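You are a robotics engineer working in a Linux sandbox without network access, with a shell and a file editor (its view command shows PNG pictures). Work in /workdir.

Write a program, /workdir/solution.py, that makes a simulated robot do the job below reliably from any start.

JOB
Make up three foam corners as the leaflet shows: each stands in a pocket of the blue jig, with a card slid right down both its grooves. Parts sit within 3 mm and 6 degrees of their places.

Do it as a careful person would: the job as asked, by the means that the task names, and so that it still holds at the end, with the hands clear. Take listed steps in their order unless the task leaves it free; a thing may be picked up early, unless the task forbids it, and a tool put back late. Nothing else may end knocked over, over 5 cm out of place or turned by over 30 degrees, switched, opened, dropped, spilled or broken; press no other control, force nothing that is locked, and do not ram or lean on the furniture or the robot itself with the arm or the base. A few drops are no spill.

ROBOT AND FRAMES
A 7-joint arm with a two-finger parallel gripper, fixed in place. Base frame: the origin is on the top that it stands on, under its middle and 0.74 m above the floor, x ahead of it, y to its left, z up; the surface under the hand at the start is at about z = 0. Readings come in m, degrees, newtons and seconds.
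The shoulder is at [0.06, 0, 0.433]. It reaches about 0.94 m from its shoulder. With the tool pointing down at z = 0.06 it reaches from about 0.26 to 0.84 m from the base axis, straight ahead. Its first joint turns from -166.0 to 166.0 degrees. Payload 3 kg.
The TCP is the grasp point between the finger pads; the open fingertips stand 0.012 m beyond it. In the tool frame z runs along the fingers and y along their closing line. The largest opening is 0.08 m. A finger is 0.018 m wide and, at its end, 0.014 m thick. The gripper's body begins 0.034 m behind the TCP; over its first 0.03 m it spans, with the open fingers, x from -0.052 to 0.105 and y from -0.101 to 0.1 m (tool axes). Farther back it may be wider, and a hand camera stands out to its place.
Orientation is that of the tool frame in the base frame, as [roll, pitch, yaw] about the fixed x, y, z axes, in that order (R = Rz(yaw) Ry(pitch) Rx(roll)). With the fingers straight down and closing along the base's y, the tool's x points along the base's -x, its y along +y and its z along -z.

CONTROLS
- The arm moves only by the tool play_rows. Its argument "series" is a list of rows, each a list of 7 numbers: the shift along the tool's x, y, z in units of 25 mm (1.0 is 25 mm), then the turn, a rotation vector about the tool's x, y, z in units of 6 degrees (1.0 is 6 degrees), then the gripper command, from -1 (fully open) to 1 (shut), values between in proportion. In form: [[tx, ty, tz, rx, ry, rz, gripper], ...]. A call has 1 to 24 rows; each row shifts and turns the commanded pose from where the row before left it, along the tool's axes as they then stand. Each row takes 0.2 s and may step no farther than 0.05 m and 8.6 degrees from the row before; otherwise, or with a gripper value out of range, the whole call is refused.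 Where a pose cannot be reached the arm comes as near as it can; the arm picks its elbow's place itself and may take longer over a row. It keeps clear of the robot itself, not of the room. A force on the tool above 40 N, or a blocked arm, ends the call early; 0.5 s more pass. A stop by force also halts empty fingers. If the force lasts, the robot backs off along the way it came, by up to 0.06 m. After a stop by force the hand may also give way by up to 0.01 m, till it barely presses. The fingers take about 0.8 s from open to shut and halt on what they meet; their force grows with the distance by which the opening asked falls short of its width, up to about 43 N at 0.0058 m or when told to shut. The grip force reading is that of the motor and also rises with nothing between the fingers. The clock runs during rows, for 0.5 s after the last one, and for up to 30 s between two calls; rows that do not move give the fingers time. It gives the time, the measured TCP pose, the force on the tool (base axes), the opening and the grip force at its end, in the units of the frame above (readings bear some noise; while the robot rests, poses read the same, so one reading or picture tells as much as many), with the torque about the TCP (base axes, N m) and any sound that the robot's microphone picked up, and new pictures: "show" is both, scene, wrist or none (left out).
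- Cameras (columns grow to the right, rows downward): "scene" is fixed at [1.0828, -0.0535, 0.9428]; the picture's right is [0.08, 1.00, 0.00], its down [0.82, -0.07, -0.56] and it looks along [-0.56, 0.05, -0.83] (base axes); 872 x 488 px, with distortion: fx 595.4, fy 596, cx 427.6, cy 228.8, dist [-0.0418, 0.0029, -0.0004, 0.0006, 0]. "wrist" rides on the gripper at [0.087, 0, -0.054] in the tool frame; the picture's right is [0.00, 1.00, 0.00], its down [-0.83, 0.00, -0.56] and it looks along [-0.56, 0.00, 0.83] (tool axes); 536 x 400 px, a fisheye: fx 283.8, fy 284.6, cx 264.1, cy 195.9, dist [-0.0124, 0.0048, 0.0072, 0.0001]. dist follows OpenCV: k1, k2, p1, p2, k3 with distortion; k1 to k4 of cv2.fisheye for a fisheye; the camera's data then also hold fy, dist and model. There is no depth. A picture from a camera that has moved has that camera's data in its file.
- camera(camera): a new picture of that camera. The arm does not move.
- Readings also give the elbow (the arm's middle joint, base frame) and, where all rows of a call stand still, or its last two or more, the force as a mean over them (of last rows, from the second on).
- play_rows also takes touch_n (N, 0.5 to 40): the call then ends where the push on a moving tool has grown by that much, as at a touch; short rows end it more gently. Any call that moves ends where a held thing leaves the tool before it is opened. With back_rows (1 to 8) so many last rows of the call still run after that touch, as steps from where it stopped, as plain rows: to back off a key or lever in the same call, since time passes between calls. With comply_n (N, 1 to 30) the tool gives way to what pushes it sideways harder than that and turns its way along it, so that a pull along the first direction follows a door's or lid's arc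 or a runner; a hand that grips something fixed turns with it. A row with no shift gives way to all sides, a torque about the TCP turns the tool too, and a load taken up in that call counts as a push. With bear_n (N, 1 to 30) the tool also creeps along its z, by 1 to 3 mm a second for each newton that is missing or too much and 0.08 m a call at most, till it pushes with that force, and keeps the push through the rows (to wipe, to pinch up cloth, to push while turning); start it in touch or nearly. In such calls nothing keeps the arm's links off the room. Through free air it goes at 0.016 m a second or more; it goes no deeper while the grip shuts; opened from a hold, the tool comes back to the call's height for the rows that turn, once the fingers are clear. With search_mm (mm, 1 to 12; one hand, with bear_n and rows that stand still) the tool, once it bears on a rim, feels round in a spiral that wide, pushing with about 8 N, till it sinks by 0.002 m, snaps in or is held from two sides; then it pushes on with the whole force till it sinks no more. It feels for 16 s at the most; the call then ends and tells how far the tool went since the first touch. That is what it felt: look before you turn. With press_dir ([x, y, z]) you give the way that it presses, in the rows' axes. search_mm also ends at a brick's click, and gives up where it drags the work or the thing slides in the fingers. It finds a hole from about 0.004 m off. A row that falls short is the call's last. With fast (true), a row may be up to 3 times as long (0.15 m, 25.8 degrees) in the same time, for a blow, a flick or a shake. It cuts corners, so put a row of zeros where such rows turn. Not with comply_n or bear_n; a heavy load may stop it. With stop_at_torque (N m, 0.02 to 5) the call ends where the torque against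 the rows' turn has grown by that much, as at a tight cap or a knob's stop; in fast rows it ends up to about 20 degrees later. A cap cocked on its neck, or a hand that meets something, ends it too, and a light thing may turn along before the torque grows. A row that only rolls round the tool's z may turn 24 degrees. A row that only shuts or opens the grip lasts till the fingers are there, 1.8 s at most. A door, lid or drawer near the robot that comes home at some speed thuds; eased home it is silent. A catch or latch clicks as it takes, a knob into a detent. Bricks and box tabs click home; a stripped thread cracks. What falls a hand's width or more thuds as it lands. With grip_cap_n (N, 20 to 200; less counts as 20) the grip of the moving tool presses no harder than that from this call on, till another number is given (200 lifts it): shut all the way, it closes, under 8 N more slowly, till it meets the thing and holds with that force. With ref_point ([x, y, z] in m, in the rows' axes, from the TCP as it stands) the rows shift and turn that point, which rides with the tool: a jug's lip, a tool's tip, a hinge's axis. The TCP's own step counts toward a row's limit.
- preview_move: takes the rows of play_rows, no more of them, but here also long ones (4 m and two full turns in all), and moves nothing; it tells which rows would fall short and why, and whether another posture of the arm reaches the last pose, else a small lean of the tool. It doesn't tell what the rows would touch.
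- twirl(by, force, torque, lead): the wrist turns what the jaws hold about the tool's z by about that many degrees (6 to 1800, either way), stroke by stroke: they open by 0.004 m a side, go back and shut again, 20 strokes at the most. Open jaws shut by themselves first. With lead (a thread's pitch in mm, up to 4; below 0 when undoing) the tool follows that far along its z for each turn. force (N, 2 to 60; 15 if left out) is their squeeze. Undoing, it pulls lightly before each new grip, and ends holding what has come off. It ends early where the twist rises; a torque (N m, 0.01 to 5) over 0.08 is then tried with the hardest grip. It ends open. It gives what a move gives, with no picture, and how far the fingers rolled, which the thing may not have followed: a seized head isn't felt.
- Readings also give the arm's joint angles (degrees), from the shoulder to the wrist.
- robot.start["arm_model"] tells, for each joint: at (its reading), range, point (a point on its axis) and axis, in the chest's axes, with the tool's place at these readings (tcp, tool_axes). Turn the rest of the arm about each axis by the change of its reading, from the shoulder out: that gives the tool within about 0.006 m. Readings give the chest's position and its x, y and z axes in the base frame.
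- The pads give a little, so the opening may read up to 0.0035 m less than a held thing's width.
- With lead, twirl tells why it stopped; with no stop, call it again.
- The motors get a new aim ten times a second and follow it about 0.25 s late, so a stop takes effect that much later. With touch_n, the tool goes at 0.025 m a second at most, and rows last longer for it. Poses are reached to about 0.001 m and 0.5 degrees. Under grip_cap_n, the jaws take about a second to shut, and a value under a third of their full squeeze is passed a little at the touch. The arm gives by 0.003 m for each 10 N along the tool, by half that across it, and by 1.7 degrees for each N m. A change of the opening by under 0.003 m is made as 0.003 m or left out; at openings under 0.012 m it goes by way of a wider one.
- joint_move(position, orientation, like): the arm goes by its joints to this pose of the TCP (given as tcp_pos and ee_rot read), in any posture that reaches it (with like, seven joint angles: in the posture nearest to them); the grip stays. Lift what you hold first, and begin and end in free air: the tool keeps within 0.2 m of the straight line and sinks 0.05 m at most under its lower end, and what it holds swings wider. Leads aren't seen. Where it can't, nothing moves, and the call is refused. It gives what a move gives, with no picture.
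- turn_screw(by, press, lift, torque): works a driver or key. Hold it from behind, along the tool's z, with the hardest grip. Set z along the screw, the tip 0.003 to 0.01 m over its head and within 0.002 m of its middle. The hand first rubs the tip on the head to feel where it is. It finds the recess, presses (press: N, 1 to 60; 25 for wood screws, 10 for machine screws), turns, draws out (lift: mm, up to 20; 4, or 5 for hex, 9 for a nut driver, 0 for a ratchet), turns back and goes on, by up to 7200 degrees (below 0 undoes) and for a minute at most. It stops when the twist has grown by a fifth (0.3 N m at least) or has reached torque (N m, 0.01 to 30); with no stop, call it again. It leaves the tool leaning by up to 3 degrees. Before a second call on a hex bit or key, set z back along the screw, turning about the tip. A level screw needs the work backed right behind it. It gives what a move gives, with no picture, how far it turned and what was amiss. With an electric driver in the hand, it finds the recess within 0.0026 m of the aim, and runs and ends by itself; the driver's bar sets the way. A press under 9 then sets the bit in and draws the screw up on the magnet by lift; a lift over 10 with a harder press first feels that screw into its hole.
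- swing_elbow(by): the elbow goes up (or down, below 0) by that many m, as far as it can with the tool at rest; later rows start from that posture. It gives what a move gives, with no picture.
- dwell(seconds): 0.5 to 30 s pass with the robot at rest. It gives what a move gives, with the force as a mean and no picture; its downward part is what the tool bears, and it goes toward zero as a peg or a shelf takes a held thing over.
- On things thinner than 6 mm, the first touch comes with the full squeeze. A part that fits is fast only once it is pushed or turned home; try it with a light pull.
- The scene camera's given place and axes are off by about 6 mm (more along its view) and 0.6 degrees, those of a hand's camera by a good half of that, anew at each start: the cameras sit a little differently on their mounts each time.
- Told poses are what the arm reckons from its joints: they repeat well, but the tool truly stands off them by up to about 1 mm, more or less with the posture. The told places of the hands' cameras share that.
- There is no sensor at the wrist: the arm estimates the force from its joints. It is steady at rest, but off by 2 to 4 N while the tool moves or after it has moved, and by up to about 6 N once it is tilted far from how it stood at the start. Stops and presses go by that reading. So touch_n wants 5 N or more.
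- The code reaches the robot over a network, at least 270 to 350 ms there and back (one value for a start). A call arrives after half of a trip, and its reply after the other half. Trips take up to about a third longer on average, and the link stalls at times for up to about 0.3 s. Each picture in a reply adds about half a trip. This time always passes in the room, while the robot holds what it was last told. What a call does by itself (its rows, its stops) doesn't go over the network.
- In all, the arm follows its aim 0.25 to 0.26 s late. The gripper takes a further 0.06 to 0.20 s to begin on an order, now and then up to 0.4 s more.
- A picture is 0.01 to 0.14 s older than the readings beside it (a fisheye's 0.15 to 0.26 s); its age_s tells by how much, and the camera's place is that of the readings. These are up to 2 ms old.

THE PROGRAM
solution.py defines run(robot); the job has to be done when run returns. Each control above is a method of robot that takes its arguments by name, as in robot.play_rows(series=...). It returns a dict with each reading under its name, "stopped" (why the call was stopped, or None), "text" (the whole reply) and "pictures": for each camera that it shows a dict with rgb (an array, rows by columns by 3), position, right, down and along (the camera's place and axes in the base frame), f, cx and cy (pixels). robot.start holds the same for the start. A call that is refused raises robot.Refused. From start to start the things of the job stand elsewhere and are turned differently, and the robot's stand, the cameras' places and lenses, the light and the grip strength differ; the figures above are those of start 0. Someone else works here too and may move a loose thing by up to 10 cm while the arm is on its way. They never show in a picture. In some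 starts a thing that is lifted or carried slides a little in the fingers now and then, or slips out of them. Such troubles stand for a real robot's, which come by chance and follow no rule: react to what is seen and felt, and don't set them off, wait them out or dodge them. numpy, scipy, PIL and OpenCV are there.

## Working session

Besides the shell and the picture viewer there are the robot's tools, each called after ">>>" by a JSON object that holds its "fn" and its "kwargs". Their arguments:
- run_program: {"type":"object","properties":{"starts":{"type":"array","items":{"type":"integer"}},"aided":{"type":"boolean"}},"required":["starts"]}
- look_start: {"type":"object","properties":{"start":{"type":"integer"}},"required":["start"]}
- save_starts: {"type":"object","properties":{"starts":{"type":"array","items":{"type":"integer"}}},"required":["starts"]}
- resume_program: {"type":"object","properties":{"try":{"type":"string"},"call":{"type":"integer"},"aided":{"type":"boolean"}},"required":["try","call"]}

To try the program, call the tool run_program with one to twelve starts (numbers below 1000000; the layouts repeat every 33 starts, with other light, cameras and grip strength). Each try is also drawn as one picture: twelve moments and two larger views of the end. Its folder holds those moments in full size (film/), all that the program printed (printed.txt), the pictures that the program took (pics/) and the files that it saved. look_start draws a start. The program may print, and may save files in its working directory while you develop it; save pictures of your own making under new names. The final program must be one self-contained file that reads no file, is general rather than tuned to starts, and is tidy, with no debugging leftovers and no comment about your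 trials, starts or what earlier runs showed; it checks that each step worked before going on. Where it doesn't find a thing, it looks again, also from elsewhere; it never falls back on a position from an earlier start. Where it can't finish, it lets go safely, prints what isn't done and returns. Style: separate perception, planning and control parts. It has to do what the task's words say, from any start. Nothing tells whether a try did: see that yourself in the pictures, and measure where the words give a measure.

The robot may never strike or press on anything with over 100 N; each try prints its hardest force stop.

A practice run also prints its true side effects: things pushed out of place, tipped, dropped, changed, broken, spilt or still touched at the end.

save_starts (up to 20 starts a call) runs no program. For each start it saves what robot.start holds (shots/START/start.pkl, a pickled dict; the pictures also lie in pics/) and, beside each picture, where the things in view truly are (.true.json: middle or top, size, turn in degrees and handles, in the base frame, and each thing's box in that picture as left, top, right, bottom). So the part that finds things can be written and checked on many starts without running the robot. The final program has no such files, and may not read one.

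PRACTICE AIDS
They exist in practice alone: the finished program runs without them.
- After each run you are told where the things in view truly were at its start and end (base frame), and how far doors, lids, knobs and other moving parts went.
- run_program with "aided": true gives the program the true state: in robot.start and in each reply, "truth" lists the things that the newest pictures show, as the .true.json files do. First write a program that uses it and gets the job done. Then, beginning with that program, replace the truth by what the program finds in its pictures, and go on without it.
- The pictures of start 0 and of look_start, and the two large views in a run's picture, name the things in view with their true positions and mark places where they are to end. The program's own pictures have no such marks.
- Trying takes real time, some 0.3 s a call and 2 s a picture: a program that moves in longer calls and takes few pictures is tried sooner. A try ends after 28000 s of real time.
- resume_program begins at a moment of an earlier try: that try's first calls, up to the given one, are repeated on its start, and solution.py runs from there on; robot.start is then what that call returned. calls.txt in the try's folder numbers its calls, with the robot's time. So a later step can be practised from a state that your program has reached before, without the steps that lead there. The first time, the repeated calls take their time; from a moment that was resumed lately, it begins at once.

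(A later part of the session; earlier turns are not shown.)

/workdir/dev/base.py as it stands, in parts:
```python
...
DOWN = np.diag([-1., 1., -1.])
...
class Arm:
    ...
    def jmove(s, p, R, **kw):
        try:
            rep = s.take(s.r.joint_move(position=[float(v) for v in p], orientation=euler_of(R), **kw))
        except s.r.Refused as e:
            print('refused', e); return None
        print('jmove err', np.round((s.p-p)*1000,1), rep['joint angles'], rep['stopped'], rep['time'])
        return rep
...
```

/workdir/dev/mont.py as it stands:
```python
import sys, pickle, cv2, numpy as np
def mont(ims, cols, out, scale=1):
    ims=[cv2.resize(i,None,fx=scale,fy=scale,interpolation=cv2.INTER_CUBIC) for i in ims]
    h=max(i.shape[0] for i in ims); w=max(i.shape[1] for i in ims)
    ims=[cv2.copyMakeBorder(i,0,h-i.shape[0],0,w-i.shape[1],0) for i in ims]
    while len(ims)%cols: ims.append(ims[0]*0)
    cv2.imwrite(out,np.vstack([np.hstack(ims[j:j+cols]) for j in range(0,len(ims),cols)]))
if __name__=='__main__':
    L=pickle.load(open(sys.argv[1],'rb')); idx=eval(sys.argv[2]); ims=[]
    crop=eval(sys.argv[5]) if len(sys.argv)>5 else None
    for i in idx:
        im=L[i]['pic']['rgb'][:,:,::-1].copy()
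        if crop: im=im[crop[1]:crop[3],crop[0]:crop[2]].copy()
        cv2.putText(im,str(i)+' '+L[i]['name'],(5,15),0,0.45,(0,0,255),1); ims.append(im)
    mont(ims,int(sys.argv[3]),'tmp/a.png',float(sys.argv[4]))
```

```bash
cd /workdir; head -c 5200 runs/005_start0/printed.txt | cut -c1-170; python3 dev/mont.py runs/005_start0/log.pkl "range(0,3)" 2 1.0; cp tmp/a.png tmp/b.png;  python3 dev/mont.py runs/005_start0/log.pkl "[3,5,6,7,8,9,10,12,13,15,16,19]" 4 1.1 "(80,0,456,400)"
```

```text
jmove err [ 0.3 -0.7 -0.6] [10.6, 18.0, -10.1, 109.6, 27.0, 3.1, -24.0] None 2.4
jmove err [ 0.2 -0.1  0.5] [-20.7, 18.5, 18.1, 110.0, -22.0, 2.7, -74.6] None 6.3
jmove err [-0.1 -0.5  0.1] [-58.8, 34.7, 62.3, 103.5, -74.4, 18.6, -131.4] None 10.3
grip 0.05 0.0499 0.0 [0.2, 2.1, 1.7] 13.5
jmove err [0.1 0.1 0.2] [-30.3, 43.0, 1.1, 95.6, -1.2, 41.2, -89.7] None 16.2
move err [ 0.1 -0.2  0.6] [-0.1 -0.1  0.2] [-30.3, 47.6, 1.1, 94.1, -1.5, 38.1, -89.6] [-2.0, 2.6, 1.9]
move err [ 0.   0.6 -1.1] [ 0.1 -0.   0. ] [-30.3, 47.8, 1.1, 94.1, -1.5, 38.0, -89.6] [-1.5, 1.7, 1.8]
move err [-0.1 -0.7  0.1] [0. 0. 0.] [-30.4, 47.7, 1.1, 94.0, -1.5, 38.1, -89.7] [-1.2, 1.6, 2.1]
move err [-0.5  0.   0.3] [0. 0. 0.] [-30.4, 51.3, 1.1, 92.6, -1.7, 35.9, -89.6] [-0.2, -0.1, 3.1]
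time: 23.2
tcp_pos: [0.6529, -0.3335, 0.0983]
ee_rot: [-179.8, -0.1, -118.7]
ft_force: [-0.2, -0.1, 3.1]
torque: [0.21, -0.17, -0.02]
gripper_width: 0.0499
grasp_force: 0.0
joint angles: [-30.4, 51.3, 1.1, 92.6, -1.7, 35.9, -89.6]
elbow: [0.318, -0.1491, 0.566]
joints allow a turn about the tool's z of: [240.0, -140.0]
chest position: [0.0001, 0.0001, 0.433]
chest axes: [[1.0, 0.0, 0.0], [0.0, 1.0, 0.0], [0.0, 0.0, 1.0]]
grip 0 0.0195 23.0 [-0.3, -0.1, 2.6] 27.3
move err [0.2 0.5 0.6] [0. 0. 0.] [-30.4, 47.6, 1.2, 94.1, -1.6, 38.1, -89.1] [0.6, 2.1, 1.9]
move err [-0.3 -0.5 -0.6] [0. 0. 0.] [-30.8, 36.9, 1.7, 96.2, -1.6, 46.7, -89.2] [0.1, 0.7, 0.2]
[0.2, 0.3, 1.1]
move err [-0.5 -0.4  1.6] [-0.2   0.    0.36] [-23.4, -16.6, 20.3, 171.4, 14.0, 24.9, -205.4] [1.0, 1.2, 2.0]
move err [-0.3 -0.3 -0.1] [-0.1  0.1 -0.2] [-17.7, 12.2, 2.7, 167.3, -28.0, 0.7, -175.6] [-2.2, 1.3, 2.3]
move err [ 0.6 -0.4 -0.4] [0.1 0.  0. ] [-15.3, 13.8, 0.1, 166.7, -29.0, -0.3, -174.6] [-3.1, 2.0, 2.1]
stopped stopped in row 2: the force on the tool changed by as much as was asked; the commanded pose now lies on the row's line, as far along as the tool got
move err [ 0.2  0.  24.5] [-0.1 -0.  -0. ] [-13.9, 14.6, -1.3, 166.5, -29.5, -1.1, -174.0] [-0.5, 2.4, 1.8]
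time: 44.8
tcp_pos: [0.3712, -0.0388, 0.1255]
ee_rot: [-179.7, 0.1, 8.5]
ft_force: [-0.5, 2.4, 1.8]
torque: [0.01, -0.25, -0.12]
gripper_width: 0.0191
grasp_force: 24.6
joint angles: [-13.9, 14.6, -1.3, 166.5, -29.5, -1.1, -174.0]
elbow: [0.214, -0.04, 0.7179]
joints allow a turn about the tool's z of: [360.0, -60.0]
chest position: [0.0001, 0.0001, 0.433]
chest axes: [[1.0, 0.0, 0.0], [0.0, 1.0, 0.0], [0.0, 0.0, 1.0]]
stopped in row 2: the force on the tool changed by as much as was asked; the commanded pose now lies on the row's line, as far along as the tool got
grip 0.04 0.0402 0.1 [-0.5, 2.4, 1.9] 47.9
move err [ 0.2 -0.1  0.2] [-0.1 -0.1 -0.1] [-36.0, 3.8, 25.2, 170.0, -11.5, 6.8, -187.8] [-2.1, 0.8, 0.8]
move err [0.2 0.9 0.2] [-0.   0.   0.1] [-28.7, -14.0, 26.7, 171.2, 17.3, 22.3, -207.2] [0.4, 0.4, 2.2]
grip 0.025 0.025 0.1 [0.4, 0.3, 2.2] 53.5
jmove err [ 0.   0.  -0.1] [-16.0, -10.9, 45.0, 168.8, 21.9, 20.3, 52.6] None 60.6
move err [0.  0.5 0.2] [ 0.3 -0.1 -0.1] [1.0, 16.9, 8.5, 161.3, -55.1, 3.0, 109.0] [-0.8, 1.4, 2.7]
move err [ 0.1 -0.7  0. ] [0. 0. 0.] [24.3, 27.3, -13.7, 157.2, -57.2, -7.4, 114.0] [-0.8, 1.4, 1.7]
grip 0 0.0008 43.3 [-1.1, 1.0, 2.8] 70.4
move err [ 0.3  0.7 -0.2] [ 0.1 -0.   0.1] [9.0, 16.3, 2.6, 162.7, -44.6, 1.1, 100.9] [-0.9, 0.9, 2.0]
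move err [ 0.6 -0.7  0.4] [ 0.1  0.  -0.1] [-7.8, -9.9, 35.1, 169.2, 17.1, 19.5, 55.7] [-0.5, 2.2, 3.2]
move err [-0.5  1.5 -0.5] [-0.    0.3  -0.14] [-76.8, -35.9, 84.7, 165.1, 65.5, 39.9, 119.0] [0.6, 2.3, 2.5]
move err [ 0.4 -0.3  1.4] [ 0.1 -0.1  0.2] [-83.5, -36.4, 92.8, 163.8, 71.2, 38.6, 114.8] [0.7, -0.3, 6.3]
move err [0.6 0.4 0.6] [ 0.  -0.2  0.1] [-83.7, -36.2, 93.1, 163.8, 71.6, 38.3, 114.5] [-1.0, 1.2, 8.6]
stopped stopped in row 2: the force on the tool changed by as much as was asked; the commanded pose now lies on the row's line, as far along as the tool got
move err [ 0.6  0.3 19.8] [-0.1 -0.4  0.1] [-83.6, -35.8, 92.9, 164.0, 72.0, 37.8, 114.0] [-1.4, 1.8, 6.0]
stopped stopped in row 2: the force on the tool changed by as much as was asked; the commanded pose now lies on the row's line, as far along as the tool got
move err [-0.3 -0.4 67.6] [-0.1  0.3 -0. ] [-83.7, -35.6, 92.8, 164.0, 71.6, 38.0, 114.1] [-1.5, 0.9, 3.5]
grip 0.012 0.0117 0.1 [-0.6, 1.4, 2.4] 94.5
move err [-0.4  0.6  0.1] [ 0.  -0.  -0.1] [-85.5, -35.2, 95.2, 163.6, 72.8, 37.1, 114.0] [0.0, 1.3, 3.6]
[]
move err [0.  0.  0.5] [-0.  -0.1  0.1] [-71.3, -48.8, 76.8, 165.1, 65.7, 53.6, 118.5] [0.3, 1.4, 0.2]
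grip 0.025 0.0246 0.1 [0.3, 1.3, 0.1] 101.5
jmove err [-0.1 -0.3 -0.2] [-32.6, -32.3, 71.0, 173.8, 62.3, 34.8, 22.4] None 104.8
move err [ 0.3 -0.4  0. ] [-0.   0.1 -0.1] [-94.5, -23.0, 135.3, 163.7, 91.9, 15.9, -3.8] [-0.8, 0.2, 3.9]
move err [-0.2  0.6  0.2] [-0.1 -0.1  0. ] [-96.6, -35.4, 140.0, 158.1, 106.1, 22.8, -13.6] [-0.6, 2.4, 3.0]
grip 0 0.0008 43.0 [-0.9, 2.2, 3.0] 114.6
move err [-0.1  0.3 -0.1] [ 0.1 -0.   0. ] [-93.7, -23.4, 134.8, 163.6, 91.8, 16.4, -3.5] [-0.6, 1.4, 3.4]
move err [ 0.2 -0.3  0.1] [ 0.  -0.  -0.1] [-32.7, -32.5, 71.1, 173.7, 62.6, 35.0, 22.4] [0.2, 0.6, 1.9]
move err [-0.3 -0.3 -1.1] [ 0.1  -0.1  -0.24] [-61.1, -17.1, 55.7, 
```

View /workdir/tmp/a.png

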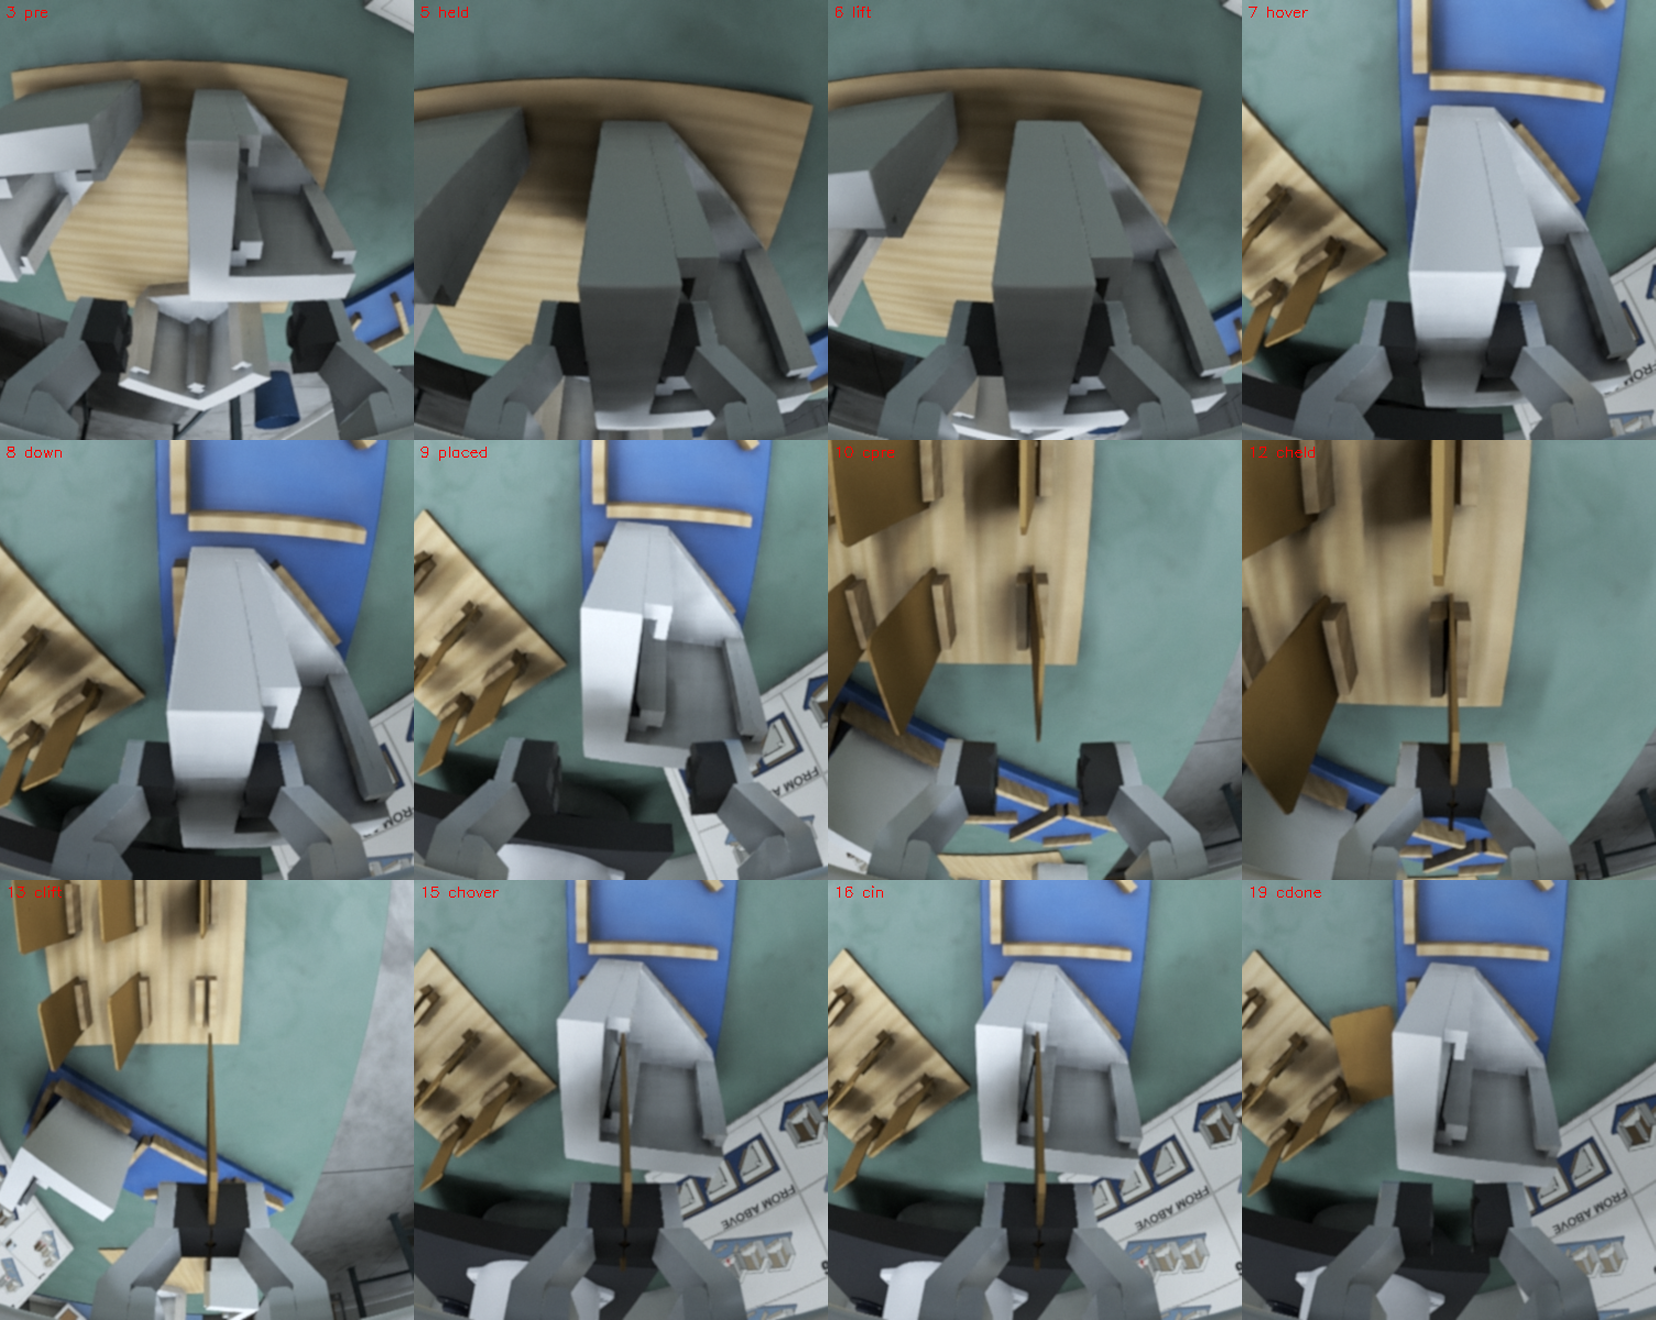

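View /workdir/tmp/b.png

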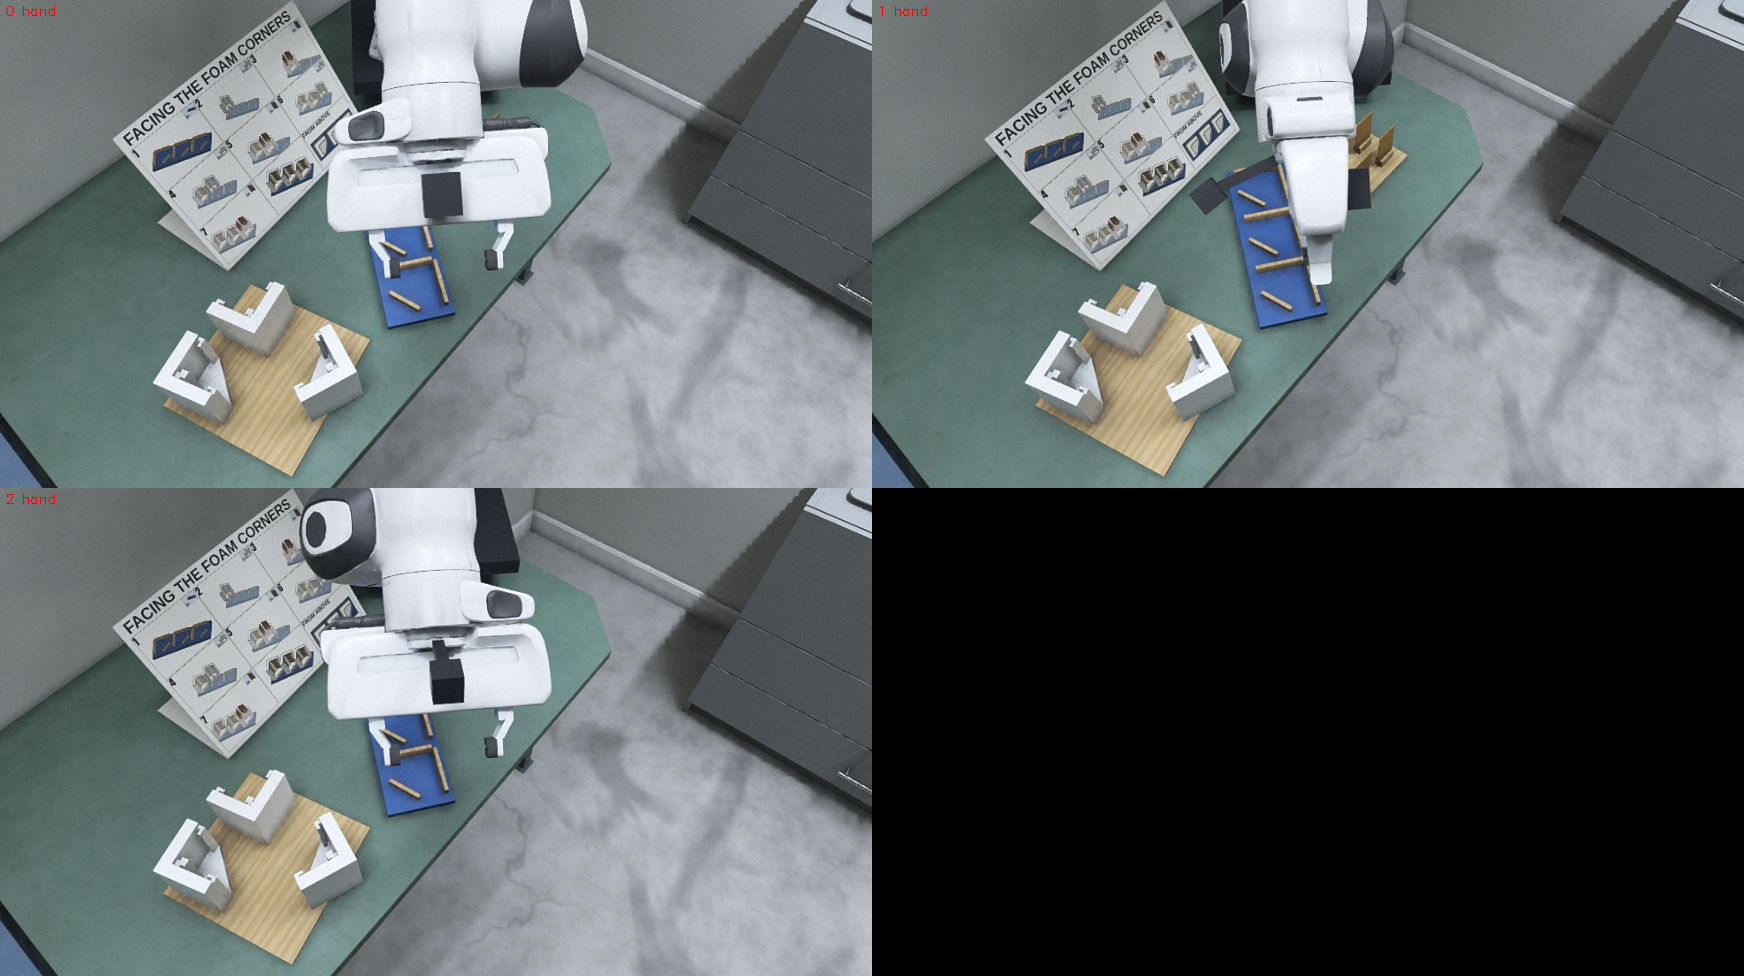

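```bash
cd /workdir; cat > dev/exp3.py <<'EOF'
def run(robot):
    a = Arm(robot); rng=np.random.default_rng(0)
    def like(p, yaw):
        az = np.degrees(np.arctan2(p[1], p[0]-.06)); q7 = (az-yaw+209) % 360 - 209
        return [az, 20, 0, 120, 0, 40, q7]
    for p0 in ([0.55,-0.05,0.2],[0.36,-0.05,0.2]):
        p0=np.array(p0)
        a.jmove(p0, DOWN, like=like(p0,0)); cmd=p0.copy()
        def step(d,n=1,extra=0,**kw):
            nonlocal cmd
            d=np.array(d)*1e-3
            rep=robot.play_rows(series=[[*map(float,DOWN.T@d/n/0.025),0,0,0,-1]]*n+[[0,0,0,0,0,0,-1]]*extra,**kw); cmd=cmd+d
            r2=robot.dwell(seconds=0.5)
            f=lambda r:' '.join('%5.1f'%v for v in (np.array(r['tcp_pos'])-cmd)*1e3)
            print('d',d*1e3,'|',f(rep),'|',f(r2),'|',r2['ee_rot'],rep['ft_force'],r2['ft_force'],(rep['stopped'] or '')[:16])
            if rep['stopped']: cmd=np.array(r2['tcp_pos'])
        for i in range(3): step([0,0,0])
        for i in range(4): step([0.3,0,0])
        for i in range(4): step([0,0.3,0])
        for i in range(3): step([0,-0.5,0])
        for i in range(4): step([0,0,-2])
        for i in range(3): step([0,0,-10],4)
        step([0,0,30],2); step([20,0,0],2); step([-20,0,0],2); step([0,20,0],2); step([0,-20,0],2)
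        for tn in (5,6,7):
            step([0,0,-40],10,touch_n=tn); step([0,0,40],2)
EOF
cat dev/base.py dev/exp3.py > solution.py
python3 dev/mont.py runs/005_start0/log.pkl "[25,26,27,28]" 4 1.4 "(130,0,406,400)"
```

```text
(no output)
```

>>> {"fn": "run_program", "kwargs": {"starts": [0], "aided": true}}

```text
start 0: the program ran to its end; ended at 171 s after 130 calls; force stops 0; side effects: none; picture: runs/006_start0/film.png
truly, at the start (base frame, m): corner jig middle [0.474, -0.057, 0.015], turned 8.0 degrees; grooved foam corner middle [0.734, -0.375, 0.056], turned 153.0 degrees; kraft facing card middle [0.361, 0.125, 0.047], turned 135.0 degrees; kraft facing card middle [0.32, 0.084, 0.047], turned 135.0 degrees; grooved foam corner middle [0.627, -0.308, 0.056], turned -119.0 degrees; kraft facing card middle [0.283, 0.047, 0.047], turned 135.0 degrees; kraft facing card middle [0.299, 0.182, 0.047], turned 135.0 degrees; grooved foam corner middle [0.741, -0.196, 0.056], turned -64.0 degrees; kraft facing card middle [0.261, 0.143, 0.047], turned 135.0 degrees; kraft facing card middle [0.222, 0.104, 0.047], turned 135.0 degrees; corner leaflet middle [0.289, -0.316, 0.133], turned 141.0 degrees; corner board middle [0.712, -0.289, 0.003], turned 149.0 degrees; card stand middle [0.291, 0.115, 0.012], turned 135.0 degrees
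truly, at the end (base frame, m): corner jig middle [0.474, -0.057, 0.015], turned 8.0 degrees; grooved foam corner middle [0.734, -0.375, 0.056], turned 153.0 degrees; kraft facing card middle [0.361, 0.125, 0.047], turned 135.0 degrees; kraft facing card middle [0.32, 0.084, 0.047], turned 135.0 degrees; grooved foam corner middle [0.627, -0.308, 0.056], turned -119.0 degrees; kraft facing card middle [0.283, 0.047, 0.047], turned 135.0 degrees; kraft facing card middle [0.299, 0.182, 0.047], turned 135.0 degrees; grooved foam corner middle [0.741, -0.196, 0.056], turned -64.0 degrees; kraft facing card middle [0.261, 0.143, 0.047], turned 135.0 degrees; kraft facing card middle [0.222, 0.104, 0.047], turned 135.0 degrees; card stand middle [0.291, 0.115, 0.012], turned 135.0 degrees; corner leaflet middle [0.289, -0.316, 0.133], turned 141.0 degrees
|   0.5  -0.4  -0.4 | [-180.0, 0.2, -179.8] [-0.6, 1.1, 1.5] [-0.5, 1.1, 1.5] 
d [ 0.  -0.5  0. ] |   0.5   0.1  -0.4 |   0.5   0.1  -0.4 | [-180.0, 0.2, -179.8] [-0.5, 1.1, 1.6] [-0.5, 1.2, 1.5] 
d [ 0.  -0.5  0. ] |   0.2  -0.6  -0.3 |   0.2  -0.5  -0.3 | [-180.0, 0.2, -179.8] [-0.5, 1.1, 1.6] [-0.4, 1.2, 1.6] 
d [ 0.  -0.5  0. ] |   0.2   0.0  -0.3 |   0.2   0.0  -0.3 | [-180.0, 0.2, -179.8] [-0.4, 1.1, 1.6] [-0.5, 1.2, 1.6] 
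d [ 0.  0. -2.] |   0.4   0.2   0.2 |   0.5   0.1   0.3 | [-180.0, 0.2, -179.8] [0.1, 1.7, 2.1] [0.2, 1.8, 2.1] 
d [ 0.  0. -2.] |   0.3   0.3   0.0 |   0.4   0.3   0.1 | [-180.0, 0.2, -179.8] [-0.1, 2.4, 2.8] [-0.1, 2.5, 2.8] 
d [ 0.  0. -2.] |   0.5  -0.1   0.1 |   0.4   0.1   0.0 | [-180.0, 0.2, -179.8] [-0.1, 1.9, 2.2] [0.1, 1.9, 2.2] 
d [ 0.  0. -2.] |   0.4   0.2  -0.2 |   0.5   0.1  -0.1 | [-180.0, 0.2, -179.8] [0.6, 0.7, 2.7] [0.5, 0.7, 2.7] 
d [  0.   0. -10.] |  -0.2   0.1   0.3 |  -0.1   0.1   0.4 | [-180.0, 0.2, -179.8] [-0.6, 1.8, 2.5] [-0.5, 1.8, 2.5] 
d [  0.   0. -10.] |  -0.5   0.3   0.5 |  -0.5   0.3   0.5 | [-180.0, 0.2, -179.8] [-0.9, 2.8, 1.9] [-0.9, 2.8, 2.0] 
d [  0.   0. -10.] |  -0.1   0.4   0.4 |  -0.0   0.2   0.4 | [-180.0, 0.2, -179.8] [-1.4, 2.8, 2.7] [-1.4, 2.8, 2.8] 
d [ 0.  0. 30.] |  -0.0  -0.3  -0.5 |  -0.1  -0.4  -0.5 | [180.0, 0.2, -179.8] [0.8, 0.1, 1.7] [0.7, 0.0, 1.9] 
d [20.  0.  0.] |  -0.2  -0.3   0.4 |  -0.3  -0.2   0.4 | [180.0, 0.2, -179.8] [-1.1, 1.2, 1.8] [-1.0, 1.3, 1.8] 
d [-20.   0.   0.] |  -0.2   0.2   0.4 |  -0.1   0.1   0.5 | [180.0, 0.2, -179.8] [0.8, 2.1, 1.7] [0.9, 2.1, 1.7] 
d [ 0. 20.  0.] |  -0.1  -0.3   0.1 |  -0.0  -0.4   0.1 | [180.0, 0.2, -179.8] [-0.8, 1.3, 0.7] [-0.9, 1.3, 0.7] 
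d [  0. -20.   0.] |  -0.3  -0.1   0.3 |  -0.4   0.1   0.3 | [180.0, 0.2, -179.8] [1.1, 2.1, 0.8] [1.2, 2.1, 0.8] 
d [  0.   0. -40.] |   0.4  -0.2   0.4 |   0.2  -0.1   0.3 | [180.0, 0.2, -179.8] [-1.2, 2.3, 3.2] [-1.2, 2.3, 3.1] 
d [ 0.  0. 40.] |  -0.4  -0.2  -0.4 |   0.1   0.1  -0.4 | [-180.0, 0.2, -179.8] [1.2, 2.1, 0.8] [1.1, 1.6, 1.2] 
d [  0.   0. -40.] |  -0.0  -0.1   0.0 |  -0.1  -0.2   0.1 | [180.0, 0.2, -179.8] [-0.2, 2.7, 3.1] [-0.3, 2.7, 3.1] 
d [ 0.  0. 40.] |  -0.6   0.0  -0.3 |  -0.4  -0.1  -0.1 | [180.0, 0.2, -179.8] [1.0, 1.4, 1.1] [0.9, 1.3, 1.2] 
d [  0.   0. -40.] |   0.3   0.1  -0.4 |   0.2   0.0  -0.3 | [-180.0, 0.2, -179.8] [0.8, 0.8, 3.7] [0.7, 0.9, 3.7] 
d [ 0.  0. 40.] |  -0.3   0.1  -0.7 |  -0.1   0.0  -0.6 | [-180.0, 0.2, -179.8] [0.5, 0.4, 2.8] [0.5, 0.3, 2.7]
```

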